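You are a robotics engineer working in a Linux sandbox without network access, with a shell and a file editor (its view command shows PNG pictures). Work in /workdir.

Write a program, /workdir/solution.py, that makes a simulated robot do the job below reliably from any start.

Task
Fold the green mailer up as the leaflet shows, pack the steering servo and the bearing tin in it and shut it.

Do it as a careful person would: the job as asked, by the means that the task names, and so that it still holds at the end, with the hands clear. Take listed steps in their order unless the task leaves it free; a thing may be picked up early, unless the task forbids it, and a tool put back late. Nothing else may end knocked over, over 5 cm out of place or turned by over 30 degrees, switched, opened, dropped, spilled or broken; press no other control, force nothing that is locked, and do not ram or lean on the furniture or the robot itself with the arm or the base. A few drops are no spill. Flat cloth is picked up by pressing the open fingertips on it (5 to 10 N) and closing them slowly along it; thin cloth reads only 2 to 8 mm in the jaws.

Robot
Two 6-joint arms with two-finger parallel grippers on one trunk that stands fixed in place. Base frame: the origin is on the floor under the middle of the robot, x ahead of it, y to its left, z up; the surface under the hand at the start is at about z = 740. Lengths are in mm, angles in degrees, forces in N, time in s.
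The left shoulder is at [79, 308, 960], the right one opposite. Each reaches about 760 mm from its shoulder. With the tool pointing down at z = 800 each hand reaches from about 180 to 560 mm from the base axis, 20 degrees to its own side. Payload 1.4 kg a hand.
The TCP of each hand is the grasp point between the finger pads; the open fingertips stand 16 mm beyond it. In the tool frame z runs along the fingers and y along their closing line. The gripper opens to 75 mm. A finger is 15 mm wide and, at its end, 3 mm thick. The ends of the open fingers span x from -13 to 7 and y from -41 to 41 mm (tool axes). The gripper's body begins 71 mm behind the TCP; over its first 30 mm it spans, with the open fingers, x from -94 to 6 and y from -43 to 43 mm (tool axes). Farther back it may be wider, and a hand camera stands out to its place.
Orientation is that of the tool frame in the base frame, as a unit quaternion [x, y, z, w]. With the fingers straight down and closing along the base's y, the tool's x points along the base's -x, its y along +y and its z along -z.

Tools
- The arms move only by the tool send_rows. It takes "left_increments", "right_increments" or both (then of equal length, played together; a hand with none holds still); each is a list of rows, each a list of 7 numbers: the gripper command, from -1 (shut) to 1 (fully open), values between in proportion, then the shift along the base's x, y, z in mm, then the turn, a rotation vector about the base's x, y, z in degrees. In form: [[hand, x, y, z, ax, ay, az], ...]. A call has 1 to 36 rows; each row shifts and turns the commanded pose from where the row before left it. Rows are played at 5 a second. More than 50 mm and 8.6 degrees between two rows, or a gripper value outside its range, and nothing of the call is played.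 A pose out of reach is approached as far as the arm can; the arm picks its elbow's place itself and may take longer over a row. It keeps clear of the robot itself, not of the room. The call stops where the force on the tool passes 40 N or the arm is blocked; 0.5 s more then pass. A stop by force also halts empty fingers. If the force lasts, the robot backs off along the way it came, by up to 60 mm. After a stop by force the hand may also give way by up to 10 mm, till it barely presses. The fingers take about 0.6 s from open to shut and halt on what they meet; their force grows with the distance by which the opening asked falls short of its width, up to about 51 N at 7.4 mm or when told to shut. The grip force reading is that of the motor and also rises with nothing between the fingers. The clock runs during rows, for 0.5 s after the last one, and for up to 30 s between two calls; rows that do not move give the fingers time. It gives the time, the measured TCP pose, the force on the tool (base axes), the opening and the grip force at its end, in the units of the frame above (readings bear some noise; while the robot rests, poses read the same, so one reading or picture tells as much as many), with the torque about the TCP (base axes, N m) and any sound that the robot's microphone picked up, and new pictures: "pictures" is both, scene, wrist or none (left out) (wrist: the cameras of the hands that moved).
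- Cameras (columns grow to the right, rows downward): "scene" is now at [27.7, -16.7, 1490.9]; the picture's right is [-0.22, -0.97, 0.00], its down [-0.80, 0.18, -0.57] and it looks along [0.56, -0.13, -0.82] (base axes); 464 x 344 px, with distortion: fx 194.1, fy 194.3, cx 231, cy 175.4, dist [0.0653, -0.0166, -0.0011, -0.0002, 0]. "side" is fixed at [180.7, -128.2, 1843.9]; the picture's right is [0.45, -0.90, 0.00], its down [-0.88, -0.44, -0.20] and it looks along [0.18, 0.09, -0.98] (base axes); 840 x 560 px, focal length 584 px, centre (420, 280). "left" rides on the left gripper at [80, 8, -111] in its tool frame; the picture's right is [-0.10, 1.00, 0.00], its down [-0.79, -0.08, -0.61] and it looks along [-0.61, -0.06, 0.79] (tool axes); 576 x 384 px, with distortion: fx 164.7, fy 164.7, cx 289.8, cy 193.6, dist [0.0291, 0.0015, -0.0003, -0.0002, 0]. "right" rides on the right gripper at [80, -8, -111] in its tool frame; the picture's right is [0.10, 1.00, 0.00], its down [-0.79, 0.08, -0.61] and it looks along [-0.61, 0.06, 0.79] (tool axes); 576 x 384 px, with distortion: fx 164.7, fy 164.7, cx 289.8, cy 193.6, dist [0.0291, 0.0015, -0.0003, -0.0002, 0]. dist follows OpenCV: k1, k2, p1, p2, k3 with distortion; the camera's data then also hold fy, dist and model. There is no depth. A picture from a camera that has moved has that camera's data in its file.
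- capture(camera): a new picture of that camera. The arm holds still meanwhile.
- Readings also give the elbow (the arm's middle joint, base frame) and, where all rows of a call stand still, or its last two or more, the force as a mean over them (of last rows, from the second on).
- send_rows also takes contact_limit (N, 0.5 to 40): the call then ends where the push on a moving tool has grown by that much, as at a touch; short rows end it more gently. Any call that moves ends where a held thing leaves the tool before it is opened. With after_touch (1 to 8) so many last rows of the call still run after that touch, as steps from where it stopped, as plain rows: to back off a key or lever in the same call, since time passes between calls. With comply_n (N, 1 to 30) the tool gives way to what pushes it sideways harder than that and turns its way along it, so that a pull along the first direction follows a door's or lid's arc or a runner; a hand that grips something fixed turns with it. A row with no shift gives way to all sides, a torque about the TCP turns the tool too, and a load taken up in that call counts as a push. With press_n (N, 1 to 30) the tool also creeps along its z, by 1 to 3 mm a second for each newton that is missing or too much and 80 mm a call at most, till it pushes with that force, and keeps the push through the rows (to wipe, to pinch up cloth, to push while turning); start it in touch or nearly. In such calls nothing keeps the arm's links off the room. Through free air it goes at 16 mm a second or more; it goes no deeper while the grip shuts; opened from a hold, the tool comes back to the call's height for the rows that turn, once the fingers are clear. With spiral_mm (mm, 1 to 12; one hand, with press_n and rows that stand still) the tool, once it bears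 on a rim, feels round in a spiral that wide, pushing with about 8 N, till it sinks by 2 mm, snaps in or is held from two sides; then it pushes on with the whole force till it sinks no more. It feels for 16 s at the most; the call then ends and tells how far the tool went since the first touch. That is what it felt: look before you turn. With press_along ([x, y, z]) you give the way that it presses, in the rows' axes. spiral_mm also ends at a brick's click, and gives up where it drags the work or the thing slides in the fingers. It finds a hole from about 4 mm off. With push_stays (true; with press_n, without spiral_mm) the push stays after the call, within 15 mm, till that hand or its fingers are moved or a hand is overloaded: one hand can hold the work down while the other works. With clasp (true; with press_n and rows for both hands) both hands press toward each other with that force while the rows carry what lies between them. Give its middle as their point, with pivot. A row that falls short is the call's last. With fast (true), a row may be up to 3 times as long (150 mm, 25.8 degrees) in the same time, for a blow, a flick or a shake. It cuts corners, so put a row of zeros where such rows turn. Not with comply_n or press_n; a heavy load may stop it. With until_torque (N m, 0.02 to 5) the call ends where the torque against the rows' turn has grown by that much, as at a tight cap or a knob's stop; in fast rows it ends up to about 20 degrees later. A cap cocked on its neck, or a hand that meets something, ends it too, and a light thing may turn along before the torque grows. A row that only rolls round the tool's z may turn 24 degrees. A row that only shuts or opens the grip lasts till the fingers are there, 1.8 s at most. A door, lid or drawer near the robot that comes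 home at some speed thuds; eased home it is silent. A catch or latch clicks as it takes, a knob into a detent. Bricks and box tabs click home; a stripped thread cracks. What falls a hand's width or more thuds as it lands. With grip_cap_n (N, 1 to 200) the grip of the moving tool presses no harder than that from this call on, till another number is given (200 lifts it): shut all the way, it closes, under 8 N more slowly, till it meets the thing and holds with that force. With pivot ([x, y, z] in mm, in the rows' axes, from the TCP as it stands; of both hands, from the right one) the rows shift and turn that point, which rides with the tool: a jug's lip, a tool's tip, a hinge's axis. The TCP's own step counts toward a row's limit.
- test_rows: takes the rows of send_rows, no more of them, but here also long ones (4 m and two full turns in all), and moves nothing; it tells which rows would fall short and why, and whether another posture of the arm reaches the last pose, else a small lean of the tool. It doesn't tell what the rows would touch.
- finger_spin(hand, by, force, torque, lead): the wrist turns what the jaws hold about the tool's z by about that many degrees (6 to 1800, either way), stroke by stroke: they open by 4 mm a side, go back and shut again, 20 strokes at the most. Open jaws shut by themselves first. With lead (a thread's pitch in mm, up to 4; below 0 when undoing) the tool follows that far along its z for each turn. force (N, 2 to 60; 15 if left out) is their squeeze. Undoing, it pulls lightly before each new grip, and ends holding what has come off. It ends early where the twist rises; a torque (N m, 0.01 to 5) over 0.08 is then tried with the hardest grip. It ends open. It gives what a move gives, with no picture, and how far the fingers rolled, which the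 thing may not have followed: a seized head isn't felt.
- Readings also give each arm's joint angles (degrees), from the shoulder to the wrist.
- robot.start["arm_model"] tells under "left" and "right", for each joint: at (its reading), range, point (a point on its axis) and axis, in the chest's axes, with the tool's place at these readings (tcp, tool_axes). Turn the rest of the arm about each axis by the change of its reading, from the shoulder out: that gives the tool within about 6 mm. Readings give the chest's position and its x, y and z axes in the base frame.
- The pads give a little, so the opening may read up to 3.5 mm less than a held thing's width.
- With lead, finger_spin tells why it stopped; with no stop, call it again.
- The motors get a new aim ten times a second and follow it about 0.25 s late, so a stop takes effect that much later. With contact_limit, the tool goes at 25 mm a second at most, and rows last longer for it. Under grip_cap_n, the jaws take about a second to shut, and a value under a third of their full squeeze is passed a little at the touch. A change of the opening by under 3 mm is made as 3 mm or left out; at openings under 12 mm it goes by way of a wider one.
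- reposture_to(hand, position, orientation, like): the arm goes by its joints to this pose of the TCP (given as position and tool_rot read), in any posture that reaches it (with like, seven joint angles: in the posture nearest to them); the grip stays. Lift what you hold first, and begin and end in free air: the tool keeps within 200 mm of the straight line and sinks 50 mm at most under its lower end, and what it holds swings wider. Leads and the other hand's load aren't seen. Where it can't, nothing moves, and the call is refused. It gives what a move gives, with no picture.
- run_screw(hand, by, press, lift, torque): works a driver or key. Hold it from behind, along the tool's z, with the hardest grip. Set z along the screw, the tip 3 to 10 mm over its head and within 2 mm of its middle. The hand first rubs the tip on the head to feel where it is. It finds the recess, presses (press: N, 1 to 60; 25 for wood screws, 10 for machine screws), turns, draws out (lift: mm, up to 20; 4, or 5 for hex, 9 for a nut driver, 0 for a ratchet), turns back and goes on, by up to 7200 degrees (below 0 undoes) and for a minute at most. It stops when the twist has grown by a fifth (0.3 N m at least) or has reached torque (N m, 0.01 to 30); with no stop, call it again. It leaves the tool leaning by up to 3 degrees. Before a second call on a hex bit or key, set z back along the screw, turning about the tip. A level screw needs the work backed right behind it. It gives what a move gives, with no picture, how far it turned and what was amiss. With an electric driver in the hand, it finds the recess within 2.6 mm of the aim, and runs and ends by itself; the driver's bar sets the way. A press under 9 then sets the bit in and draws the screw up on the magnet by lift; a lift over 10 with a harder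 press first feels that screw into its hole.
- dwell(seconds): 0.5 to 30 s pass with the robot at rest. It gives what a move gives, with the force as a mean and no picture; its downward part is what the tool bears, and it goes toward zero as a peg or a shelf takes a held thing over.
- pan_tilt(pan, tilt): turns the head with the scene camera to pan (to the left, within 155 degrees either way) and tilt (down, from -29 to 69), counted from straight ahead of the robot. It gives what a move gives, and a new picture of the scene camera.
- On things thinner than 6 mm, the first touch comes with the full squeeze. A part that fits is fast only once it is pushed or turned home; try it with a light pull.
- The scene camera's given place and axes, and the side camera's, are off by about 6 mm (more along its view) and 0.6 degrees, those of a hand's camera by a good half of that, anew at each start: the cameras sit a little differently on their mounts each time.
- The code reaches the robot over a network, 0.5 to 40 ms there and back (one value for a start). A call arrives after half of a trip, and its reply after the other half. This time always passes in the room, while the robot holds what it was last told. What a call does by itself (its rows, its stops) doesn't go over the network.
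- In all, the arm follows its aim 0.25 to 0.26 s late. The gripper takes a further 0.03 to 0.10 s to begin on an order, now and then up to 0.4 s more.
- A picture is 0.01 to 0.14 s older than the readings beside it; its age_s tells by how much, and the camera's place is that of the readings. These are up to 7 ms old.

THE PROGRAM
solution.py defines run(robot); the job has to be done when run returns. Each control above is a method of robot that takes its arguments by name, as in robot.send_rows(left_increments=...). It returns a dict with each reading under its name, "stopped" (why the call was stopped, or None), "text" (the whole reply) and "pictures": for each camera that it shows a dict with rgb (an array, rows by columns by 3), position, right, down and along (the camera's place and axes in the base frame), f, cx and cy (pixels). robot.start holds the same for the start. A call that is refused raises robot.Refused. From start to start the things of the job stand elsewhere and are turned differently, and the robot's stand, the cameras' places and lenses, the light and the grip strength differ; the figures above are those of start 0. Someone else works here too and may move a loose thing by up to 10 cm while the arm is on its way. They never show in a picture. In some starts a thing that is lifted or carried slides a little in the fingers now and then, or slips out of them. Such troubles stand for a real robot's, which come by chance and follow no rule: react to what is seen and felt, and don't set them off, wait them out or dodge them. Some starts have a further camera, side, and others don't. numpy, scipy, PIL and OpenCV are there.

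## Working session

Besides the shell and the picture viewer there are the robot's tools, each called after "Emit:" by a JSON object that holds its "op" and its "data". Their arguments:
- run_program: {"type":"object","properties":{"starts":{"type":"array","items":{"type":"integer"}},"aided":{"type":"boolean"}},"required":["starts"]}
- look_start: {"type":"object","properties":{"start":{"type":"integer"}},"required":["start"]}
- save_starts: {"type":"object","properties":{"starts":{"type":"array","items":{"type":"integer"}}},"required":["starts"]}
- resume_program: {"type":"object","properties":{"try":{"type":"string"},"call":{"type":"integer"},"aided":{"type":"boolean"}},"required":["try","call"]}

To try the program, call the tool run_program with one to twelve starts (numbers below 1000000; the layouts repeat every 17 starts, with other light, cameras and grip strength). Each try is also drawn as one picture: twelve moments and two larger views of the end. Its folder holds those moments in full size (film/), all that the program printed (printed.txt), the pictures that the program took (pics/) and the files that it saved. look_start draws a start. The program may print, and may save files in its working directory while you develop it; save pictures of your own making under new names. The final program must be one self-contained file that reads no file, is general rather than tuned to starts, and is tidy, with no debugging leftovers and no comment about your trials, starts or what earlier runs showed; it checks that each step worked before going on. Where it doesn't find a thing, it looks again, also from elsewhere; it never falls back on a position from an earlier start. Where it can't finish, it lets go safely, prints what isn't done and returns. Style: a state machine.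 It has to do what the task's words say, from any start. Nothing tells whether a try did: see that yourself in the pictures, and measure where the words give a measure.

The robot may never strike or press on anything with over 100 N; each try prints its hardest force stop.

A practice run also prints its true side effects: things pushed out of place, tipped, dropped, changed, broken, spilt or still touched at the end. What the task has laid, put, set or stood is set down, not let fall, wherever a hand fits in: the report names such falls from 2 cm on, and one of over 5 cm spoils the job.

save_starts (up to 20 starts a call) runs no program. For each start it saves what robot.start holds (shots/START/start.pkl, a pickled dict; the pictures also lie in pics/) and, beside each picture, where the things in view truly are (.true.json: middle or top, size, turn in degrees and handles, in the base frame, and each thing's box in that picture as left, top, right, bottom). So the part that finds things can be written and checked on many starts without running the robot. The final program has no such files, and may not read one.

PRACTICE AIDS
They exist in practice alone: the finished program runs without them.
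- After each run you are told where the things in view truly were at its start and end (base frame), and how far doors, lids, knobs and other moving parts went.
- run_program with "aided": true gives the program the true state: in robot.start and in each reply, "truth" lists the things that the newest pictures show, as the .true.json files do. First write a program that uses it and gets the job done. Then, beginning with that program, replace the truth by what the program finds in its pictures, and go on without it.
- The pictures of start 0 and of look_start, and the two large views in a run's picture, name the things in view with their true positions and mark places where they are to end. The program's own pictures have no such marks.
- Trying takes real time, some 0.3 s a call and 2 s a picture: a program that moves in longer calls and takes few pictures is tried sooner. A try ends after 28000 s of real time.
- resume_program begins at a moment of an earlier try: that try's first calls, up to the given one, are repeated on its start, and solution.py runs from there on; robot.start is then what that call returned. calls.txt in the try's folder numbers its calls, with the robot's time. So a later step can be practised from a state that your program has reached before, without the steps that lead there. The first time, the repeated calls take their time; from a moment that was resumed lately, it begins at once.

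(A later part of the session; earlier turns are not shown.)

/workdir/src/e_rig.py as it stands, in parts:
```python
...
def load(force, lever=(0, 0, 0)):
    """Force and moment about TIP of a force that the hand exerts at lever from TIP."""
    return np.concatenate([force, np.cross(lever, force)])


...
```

```bash
cd /workdir && cat > tmp/g4.py <<'E'
import pickle,glob,numpy as np
for d in sorted(glob.glob('/workdir/runs/06[2-9]_*')+glob.glob('/workdir/runs/07[0-5]_*')):
    L=pickle.load(open(d+'/log.pkl','rb')); last={}
    if L[0]['n']: continue
    for l in L:
        r=l['r']
        if r.get('stopped') and 'left the tool' in r['stopped'] and 'carry' in l['at']: print(d[-11:],l['n'],l['at'],r['stopped'][:60],r['right_position'],r['left_position'])
        if r.get('heard') and 'click' not in r['heard']: print(d[-11:],l['n'],l['at'],r['heard'])
        for t in r.get('truth') or []:
            if t['name'] in('steering servo','bearing tin'):
                c=np.array(t['centre']); p=last.get(t['name'])
                if p and np.linalg.norm(c-p[1])>25 and not any('carry' in k['at'] or 'shift' in k['at'] or '_lid' in k['at'] for k in L[p[0]:l['n']]): print(d[-11:],t['name'][:5],p[0],p[1],'->',l['n'],c,l['at'])
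                last[t['name']]=(l['n'],c)
E
python3 tmp/g4.py | cut -c1-190; grep -A12 -B6 "isn't in the jaws" runs/070_start4/log.txt | cut -c1-140
```

```text
/062_start0 steer 451 [367. 191. 843.] -> 452 [410.  30. 771.] pack>carry>go_
/062_start0 beari 473 [ 350. -186.  843.] -> 474 [397. -23. 768.] pack>carry>go_
/062_start3 steer 440 [357. 192. 846.] -> 441 [399.  29. 773.] pack>carry>go_
/062_start3 beari 463 [ 348. -187.  841.] -> 464 [395. -27. 769.] pack>carry>go_
/062_start5 steer 444 [364. 186. 841.] -> 445 [410.  26. 771.] pack>carry>go_
/062_start5 beari 467 [ 361. -188.  840.] -> 468 [404. -25. 767.] pack>carry>go_
065_start10 steer 413 [359. 180. 841.] -> 414 [402.  21. 769.] pack>carry>go_
065_start10 beari 444 [ 349. -197.  841.] -> 445 [394. -37. 767.] pack>carry>go_
/065_start6 steer 477 [343. 194. 842.] -> 478 [387.  34. 771.] pack>carry>go_
/065_start6 beari 497 [ 338. -185.  841.] -> 498 [382. -24. 768.] pack>carry>go_
/065_start7 steer 381 [356. 182. 840.] -> 382 [397.  22. 768.] pack>carry>go_
070_start13 steer 470 [360. 194. 841.] -> 471 [402.  29. 772.] pack>carry>go_
070_start13 beari 492 [ 352. -187.  839.] -> 493 [396. -26. 766.] pack>carry>go_
070_start13 steer 556 [419. 103. 753.] -> 557 [433.  17. 753.] grip_front>approach>go_
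070_start13 beari 556 [421.  35. 751.] -> 557 [447. -52. 751.] grip_front>approach>go_
070_start13 steer 565 [453.  12. 753.] -> 566 [451. 111. 753.] grip_front>approach>go_
070_start13 beari 565 [463. -59. 751.] -> 566 [440.  35. 751.] grip_front>approach>go_
070_start13 steer 574 [454. 116. 753.] -> 575 [469.  28. 753.] grip_front>approach>go_
070_start13 beari 574 [442.  39. 751.] -> 575 [475. -52. 751.] grip_front>approach>go_
070_start13 steer 583 [473.  26. 753.] -> 584 [500. -78. 753.] grip_front>approach>go_
070_start13 beari 583 [478. -54. 751.] -> 584 [ 523. -153.  751.] grip_front>approach>go_
070_start13 steer 592 [502. -79. 753.] -> 593 [ 527. -162.  753.] grip_front>approach>go_
070_start13 beari 592 [ 524. -153.  751.] -> 593 [ 561. -230.  751.] grip_front>approach>go_
/070_start2 steer 463 [370. 176. 839.] -> 464 [403.  13. 769.] pack>carry>go_
/070_start2 beari 483 [ 334. -197.  837.] -> 484 [393. -43. 769.] pack>carry>go_
/070_start2 steer 555 [417.  29. 753.] -> 556 [425. 115. 753.] press>approach>go_
/070_start2 beari 555 [421. -34. 751.] -> 556 [419.  51. 751.] press>approach>go_
/070_start4 beari 61 [ 532. -377.  748.] -> 62 [ 471. -368.  748.] clear>pick>go_
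/070_start4 beari 62 [ 471. -368.  748.] -> 63 [ 439. -363.  748.] clear>pick>settle
/070_start4 steer 463 [354. 189. 840.] -> 464 [399.  30. 770.] pack>carry>go_
/070_start4 482 pack>carry>go_ stopped in row 10 (right hand): the held thing left the tool [378.6, -297.2, 772.8] [371.4, 239.4, 881.7]
/070_start4 beari 510 [ 356. -190.  839.] -> 511 [393. -28. 767.] pack>carry>go_
/070_start4 steer 582 [408.  21. 753.] -> 583 [416. 113. 753.] press>approach>go_
/070_start4 beari 582 [422. -35. 751.] -> 583 [422.  52. 751.] press>approach>go_
/070_start4 steer 604 [407.  22. 753.] -> 605 [414. 108. 753.] press>approach>go_
/070_start4 beari 604 [420. -38. 751.] -> 605 [418.  47. 751.] press>approach>go_
/070_start4 steer 625 [408.  18. 753.] -> 626 [410. 104. 753.] press>approach>go_
/070_start4 beari 625 [421. -42. 751.] -> 626 [414.  41. 751.] press>approach>go_
/070_start8 steer 37 [484. 186. 750.] -> 38 [438. 140. 750.] clear>pick>go_
/070_start8 steer 475 [354. 181. 840.] -> 476 [395.  21. 770.] pack>carry>go_
/070_start8 beari 499 [ 346. -193.  839.] -> 500 [394. -32. 765.] pack>carry>go_
/070_start8 steer 578 [421.  24. 753.] -> 579 [430. 112. 753.] press>approach>go_
/070_start8 beari 578 [431. -39. 751.] -> 579 [430.  44. 751.] press>approach>go_
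/070_start8 steer 600 [421.  25. 753.] -> 601 [445.  10. 753.] pick>approach>go_
/070_start8 steer 626 [419.  30. 753.] -> 627 [426. 118. 753.] press>approach>go_
/070_start8 beari 626 [431. -38. 751.] -> 627 [430.  50. 751.] press>approach>go_
/070_start9 beari 61 [ 527. -296.  748.] -> 62 [ 542. -265.  748.] clear>pick>go_
/070_start9 beari 62 [ 542. -265.  748.] -> 63 [ 562. -223.  748.] clear>pick>settle
/070_start9 steer 461 [350. 193. 840.] -> 462 [394.  33. 768.] pack>carry>go_
/070_start9 beari 482 [ 350. -185.  839.] -> 483 [394. -25. 769.] pack>carry>go_
073_start18 steer 440 [360. 182. 841.] -> 441 [401.  21. 770.] pack>carry>go_
073_start18 beari 464 [ 353. -198.  837.] -> 465 [397. -37. 768.] pack>carry>go_
073_start21 steer 414 [359. 188. 842.] -> 415 [400.  27. 771.] pack>carry>go_
073_start21 beari 437 [ 348. -191.  841.] -> 438 [393. -31. 768.] pack>carry>go_
073_start24 steer 416 [475. 419. 750.] -> 417 [429. 440. 750.] pack>pick>go_
073_start24 steer 417 [429. 440. 750.] -> 418 [389. 457. 750.] pack>pick>settle
073_start24 steer 432 [351. 181. 842.] -> 433 [394.  19. 769.] pack>carry>go_
073_start24 beari 453 [ 351. -196.  837.] -> 454 [397. -36. 768.] pack>carry>go_
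073_start28 steer 37 [480. 342. 750.] -> 38 [542. 351. 750.] clear>pick>go_
073_start28 steer 434 [357. 186. 841.] -> 435 [402.  26. 770.] pack>carry>go_
073_start28 beari 460 [ 349. -192.  839.] -> 461 [395. -32. 768.] pack>carry>go_
073_start28 steer 517 [385.  25. 753.] -> 518 [341.  15. 753.] shut>lower_lid>go_
073_start28 beari 517 [386. -36. 751.] -> 518 [360. -45. 751.] shut>lower_lid>go_
073_start29 steer 461 [360. 193. 841.] -> 462 [403.  30. 772.] pack>carry>go_
073_start29 beari 482 [ 353. -184.  839.] -> 483 [397. -24. 767.] pack>carry>go_
073_start31 steer 433 [365. 190. 840.] -> 434 [407.  29. 769.] pack>carry>go_
073_start31 beari 455 [ 356. -187.  840.] -> 456 [403. -28. 769.] pack>carry>go_
073_start33 steer 418 [351. 189. 839.] -> 419 [396.  30. 770.] pack>carry>go_
073_start33 beari 438 [ 351. -184.  838.] -> 439 [394. -24. 769.] pack>carry>go_
074_start35 steer 447 [352. 191. 842.] -> 448 [396.  30. 771.] pack>carry>go_
074_start35 beari 471 [ 354. -190.  842.] -> 472 [394. -25. 769.] pack>carry>go_
074_start36 steer 458 [347. 185. 840.] -> 459 [386.  22. 769.] pack>carry>go_
074_start36 beari 481 [ 332. -192.  838.] -> 482 [381. -28. 767.] pack>carry>go_
074_start39 steer 429 [369. 189. 841.] -> 430 [407.  25. 769.] pack>carry>go_
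074_start39 beari 451 [ 350. -188.  838.] -> 452 [402. -26. 770.] pack>carry>go_
074_start41 steer 378 [360. 184. 841.] -> 379 [400.  22. 769.] pack>carry>go_
074_start41 beari 404 [ 347. -192.  838.] -> 405 [398. -30. 767.] pack>carry>go_
074_start42 steer 448 [351. 182. 841.] -> 449 [395.  21. 772.] pack>carry>go_
074_start42 beari 469 [ 349. -194.  840.] -> 470 [393. -35. 766.] pack>carry>go_
074_start45 steer 429 [348. 187. 838.] -> 430 [394.  25. 770.] pack>carry>go_
074_start45 beari 441 [ 405. -436.  748.] -> 442 [ 432. -374.  748.] pack>pick>go_
074_start45 beari 455 [ 346. -191.  838.] -> 456 [389. -28. 770.] pack>carry>go_
074_start47 steer 452 [354. 188. 841.] -> 453 [398.  23. 772.] pack>carry>go_
074_start47 beari 476 [ 352. -190.  839.] -> 477 [394. -25. 769.] pack>carry>go_
075_start34 steer 416 [344. 192. 840.] -> 417 [390.  31. 771.] pack>carry>go_
075_start34 beari 438 [ 348. -187.  840.] -> 439 [393. -24. 769.] pack>carry>go_
075_start37 steer 473 [356. 196. 841.] -> 474 [404.  32. 771.] pack>carry>go_
075_start37 beari 497 [ 359. -181.  839.] -> 498 [403. -17. 769.] pack>carry>go_
075_start38 steer 47 [515. 273. 750.] -> 48 [480. 323. 750.] clear>pick>go_
075_start38 steer 479 [365. 190. 843.] -> 480 [405.  24. 772.] pack>carry>go_
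075_start38 beari 504 [ 346. -192.  838.] -> 505 [389. -33. 767.] pack>carry>go_
075_start40 steer 564 [354. 188. 841.] -> 565 [399.  25. 772.] pack>carry>go_
075_start40 beari 584 [ 350. -189.  839.] -> 585 [393. -26. 769.] pack>carry>go_
075_start43 55 clear>carry>go_ stopped in row 17 (left hand): the held thing left the tool; [490.5, -241.4, 884.0] [390.7, 430.7, 766.5]
075_start43 steer 465 [344. 193. 843.] -> 466 [391.  30. 773.] pack>carry>go_
075_start43 beari 488 [ 341. -186.  840.] -> 489 [384. -24. 770.] pack>carry>go_
075_start44 steer 413 [359. 190. 839.] -> 414 [402.  28. 771.] pack>carry>go_
075_start44 beari 444 [ 346. -189.  839.] -> 445 [393. -28. 766.] pack>carry>go_
075_start46 steer 446 [353. 193. 841.] -> 447 [397.  31. 770.] pack>carry>go_
075_start46 beari 466 [ 351. -181.  839.] -> 467 [395. -19. 769.] pack>carry>go_
075_start48 steer 435 [367. 187. 836.] -> 436 [415.  26. 768.] pack>carry>go_
075_start48 beari 457 [ 370. -190.  843.] -> 458 [410. -28. 770.] pack>carry>go_
075_start49 steer 444 [366. 184. 840.] -> 445 [411.  23. 770.] pack>carry>go_
075_start49 beari 465 [ 363. -192.  841.] -> 466 [410. -33. 767.] pack>carry>go_
075_start50 steer 446 [410. 434. 750.] -> 447 [455. 469. 750.] pack>pick>go_
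075_start50 steer 463 [375. 180. 836.] -> 464 [419.  19. 768.] pack>carry>go_
075_start50 beari 487 [ 357. -190.  839.] -> 488 [401. -27. 769.] pack>carry>go_
    spot 458 steer 10 0.72 (404,436) e(-5,1) 0
     (398,-0) -89 e(-1,-0) 0.1 
    spot 471 steer 75 0.78 (411,25) e(6,-2) -2
473 pack bearing tin
    spot 479 beari 10 0.78 (403,-436) e(-3,-1)
    482 pack>carry>go_ in row 10 (right hand): the held thing left the tool; the commanded pose
  !! 484 pack: the bearing tin isn't in the jaws
484 recover
     (398,0) -89 e(-2,-0) 0.2 
    spot 489 steer 75 0.78 (411,25) e(6,-2) -2
491 seek bearing tin
    spot 493 beari 600 0.73 (394,-348) e(-4,2)
     (398,0) -89 e(-2,-0) 0.2 
    spot 495 steer 75 0.76 (411,25) e(6,-2) -2
497 pack bearing tin
    spot 505 beari 10 0.86 (395,-350) e(-3,-0)
     (398,-0) -89 e(-2,-0) 0.1 
    spot 519 steer 75 0.68 (411,25) e(6,-2) -2
    spot 519 beari 75 0.63 (405,-31) e(1,-2)
```

```bash
cd /workdir && ls && wc -l src/* && cat src/a_base.py src/k_job.py src/z_run.py && cat dev/mk.py
```

```text
dev
old
pics
runs
shots
solution.py
src
start0
tmp
   62 src/a_base.py
  134 src/b_card.py
  124 src/c_arm.py
  327 src/d_sight.py
  238 src/e_rig.py
  190 src/f_bench.py
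  133 src/g_flat.py
  227 src/h_fold.py
  210 src/i_lid.py
  110 src/j_pack.py
  136 src/k_job.py
    2 src/z_run.py
 1893 total
import re
from collections import Counter
from typing import NamedTuple

import cv2
import numpy as np
from numpy.linalg import norm
from scipy.optimize import least_squares
from scipy.spatial import cKDTree
from scipy.spatial.transform import Rotation

HANDS = ("left", "right")
EX, EY, EZ = np.eye(3)
TABLE = 740.0
FIELD = ((0, 900), (-750, 750))  # the part of the room that is searched, in x and y


def vec(*values):
    return np.array(values, float)


def unit(v):
    return np.asarray(v, float) / norm(v)


def skew(v):
    return np.array([[0, -v[2], v[1]], [v[2], 0, -v[0]], [-v[1], v[0], 0]])


def turn(axis, degrees):
    k, a = skew(unit(axis)), np.radians(degrees)
    return np.eye(3) + np.sin(a) * k + (1 - np.cos(a)) * k @ k


def from_rotvec(degrees):
    return Rotation.from_rotvec(np.radians(degrees)).as_matrix()


def to_rotvec(matrix):
    return np.degrees(Rotation.from_matrix(matrix).as_rotvec())


def wrap(degrees):
    return (degrees + 180) % 360 - 180


def frame(z, x):
    """Tool axes with the fingers along z and the camera's side toward x."""
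    z = unit(z)
    x = unit(np.asarray(x, float) - z * np.dot(x, z))
    return np.column_stack([x, np.cross(z, x), z])


def posture(side, inward, ahead, bearing):
    """Tool axes for the left (side 1) or right (side -1) hand.

    The fingers lean inward and ahead from straight down; the camera bears from the robot's side outward."""
    z = unit([np.tan(np.radians(ahead)), -side * np.tan(np.radians(inward)), -1])
    x = turn(EZ, -side * bearing) @ -EX
    return frame(z, x - (x @ z) / (1 - z[2]) * (z - EZ))


# ------------------------------------------------------------------ the state machine

class Job(Packing):
    """Each state is a method with its arguments. INSPECT picks the next step from what it sees;
    a step leads back to INSPECT, or to RECOVER if it meets with trouble."""

    TRIES = {"learn": 4, "slide": 10, "spin": 5, "crack_front": 8, "shift": 10, "seek": 8, "clear": 6, "pack": 6, "inspect": 150, "recover": 25}

    def __init__(self, robot):
        super().__init__(robot)
        self.state, self.tries = ("learn",), Counter()

    def run(self):
        while self.state[0] not in ("done", "give_up"):
            self.state = self.step(*self.state)
        self.finish()

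    def step(self, name, *arguments):
        key = (name, *[a for a in arguments if isinstance(a, (Hand, Thing))])
        self.tries[key] += 1
        if self.tries[key] > self.TRIES.get(name, 4):
            return "give_up", name
        try:
            return getattr(self, name)(*arguments) or ("inspect",)
        except (Trouble, self.rig.robot.Refused) as trouble:
            print(f"{name}: {trouble}")
            return ("recover",)

    def let_go(self):
        """Sets down what is held, opens the jaws and gets the hands clear."""
        if self.held:
            self.put_back()
        self.rig.move({hand: [Way(push=RELAXED), Way(opening=min(hand.width + 14, 75) if hand.width > 1 else 0, rows=3)]
                       for hand in self.hands}, grip_cap_n=FULL_GRIP)
        self.park(*self.hands)

    def finish(self):
        for _ in range(4):
            try:
                self.let_go()
                break
            except (Trouble, self.rig.robot.Refused) as trouble:
                print(f"letting go: {trouble}")
        if self.state[0] == "done":
            print("The mailer is folded, packed and shut.")
            return
        undone = ["folding the box"] * (len(self.locked) < 2)
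        undone += [f"packing the {thing.name}" for thing in self.things if thing not in self.packed]
        print(f"Gave up at the step {self.state[1]}. Not done: {', '.join(undone + ['shutting the lid'])}.")

    def recover(self):
        """Lets go and finds the mailer again from afar."""
        self.upset = True
        self.let_go()
        if self.table is None:
            return ("learn",)
        self.mailer = search_place(self.mailer, [self.rig.survey()])
        return ("inspect",)

    def inspect(self):
        scene = self.observe(*self.hands)
        for thing in self.things:
            if thing not in self.packed and self.in_box(thing) and thing.spot(scene, self.mailer.origin, 75, 2, 0.2) and self.in_box(thing):
                self.packed[thing] = self.mailer.to_own(thing.place)[0]
        if self.mailer.tipped:
            return ("raise_back",) if abs(self.mailer.axes[1, 1]) > 0.8 else ("set_upright",)
        return self.next_flat() or self.next_wall() or self.next_lid() or ("done",)

    def off(self, goal, distance, angle):
        return norm(goal.origin - self.mailer.origin) > distance or abs(wrap(goal.yaw - self.mailer.yaw)) > angle

    def short_of(self, crease, good, enough, *key):
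        """Whether a crease needs more folding: below good at first, below enough after two tries."""
        return self.mailer.angles[crease] < (good if self.tries[key] < 2 else enough)

    def next_flat(self):
        """The steps for which the mailer lies sideways."""
        angles = self.mailer.angles
        if angles["back"] > 22:
            return None
        for thing in self.things:
            if thing.place is None:
                return "seek", thing
            if abs(thing.place[1]) < 405:
                return "clear", thing
        goal = self.sideways()
        if angles["front"] < 45 and self.off(goal, 20, 180):
            return ("slide",)
        if angles["front"] < 45 and self.off(goal, np.inf, 7):
            return ("spin",)
        if angles["front"] < 6:
            return ("crack_front",)
        if self.short_of("front", 78, 70, "fold_front"):
            return ("fold_front",)
        if angles["back"] > 5:
            return ("raise_back",)
        return ("shift", goal) if self.off(goal, 30, 10) else ("crack_back",)

    def next_wall(self):
        """The steps that make the box, with its lid at the back."""
        angles = self.mailer.angles
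        if len(self.locked) == 2:
            return None
        bare = all(angles[name] < 45 for name in CREASES if "ear" in name)
        if bare and self.short_of("back", 78, 68, "fold_back"):
            goal = self.work_place(-90, 362)
            return ("shift", goal) if self.off(goal, 18, 6) else ("fold_back",)
        goal = self.work_place(-90, 400)
        if self.off(goal, 15, 5):
            return "shift", goal
        open_sides = [hand for hand in (self.right, self.left) if hand not in self.locked]
        for hand in open_sides:
            walls = [wall for wall in ("back", "front") if self.short_of(f"{wall}_ear{hand.mark}", 68, 55, "fold_ears", hand)]
            if walls:
                return "fold_ears", hand, walls
        return "make_side", open_sides[0]

    def next_lid(self):
        """Packing and shutting."""
        angles = self.mailer.angles
        if angles["lid"] > 68:
            return ("press_lid", self.right) if angles["lid"] < 85 else None
        if angles["lid"] > 15:
            return ("open_lid",)
        goal = self.work_place(-90, 400)
        if self.off(goal, 20, 6):
            return "shift", goal
        for hand in (self.right, self.left):
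            if self.short_of("wing" + hand.mark, 84, 78, "fold_wing", hand):
                return "fold_wing", hand
        for thing in self.things:
            if thing not in self.packed:
                return "seek" if thing.place is None else "pack", thing
        return ("crack_tuck",) if angles["tuck"] < 28 else ("shut",)


def run(robot):
    Job(robot).run()
"""mk.py [-r run.start:call ...] [-x 'python code' | -f file] | final : builds solution.py"""
import sys,glob,pickle,base64,re
a=sys.argv[1:]; files=sorted(glob.glob('/workdir/src/*.py'))
if a==['final']: open('/workdir/solution.py','w').write(''.join(open(f).read() for f in files)); sys.exit()
res={}; post=''
for x in a:
    m=re.fullmatch(r'(\d+)\.(\d+):(\d+)',x)
    if m:
        d='/workdir/runs/%03d_start%s'%(int(m[1]),m[2]); f=sorted(glob.glob(d+'/ck_%04d_*'%int(m[3])))[0]
        L=pickle.load(open(d+'/log.pkl','rb')); l=[l['r'] for l in L if l['n']<=int(m[3]) and 'left_position' in l['r']][-1]
        res[(l['time'],*l['left_position'],*l['right_position'])]=base64.b64encode(pickle.load(open(f,'rb')))
if '-f' in a: post+=open(a[a.index('-f')+1]).read()
if '-x' in a: post+=a[a.index('-x')+1]+'\n'
open('/workdir/solution.py','w').write(''.join(open(f).read() for f in files if 'z_run' not in f)+'RES=%r\n'%res+open('/workdir/dev/harness.py').read()+post)
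```

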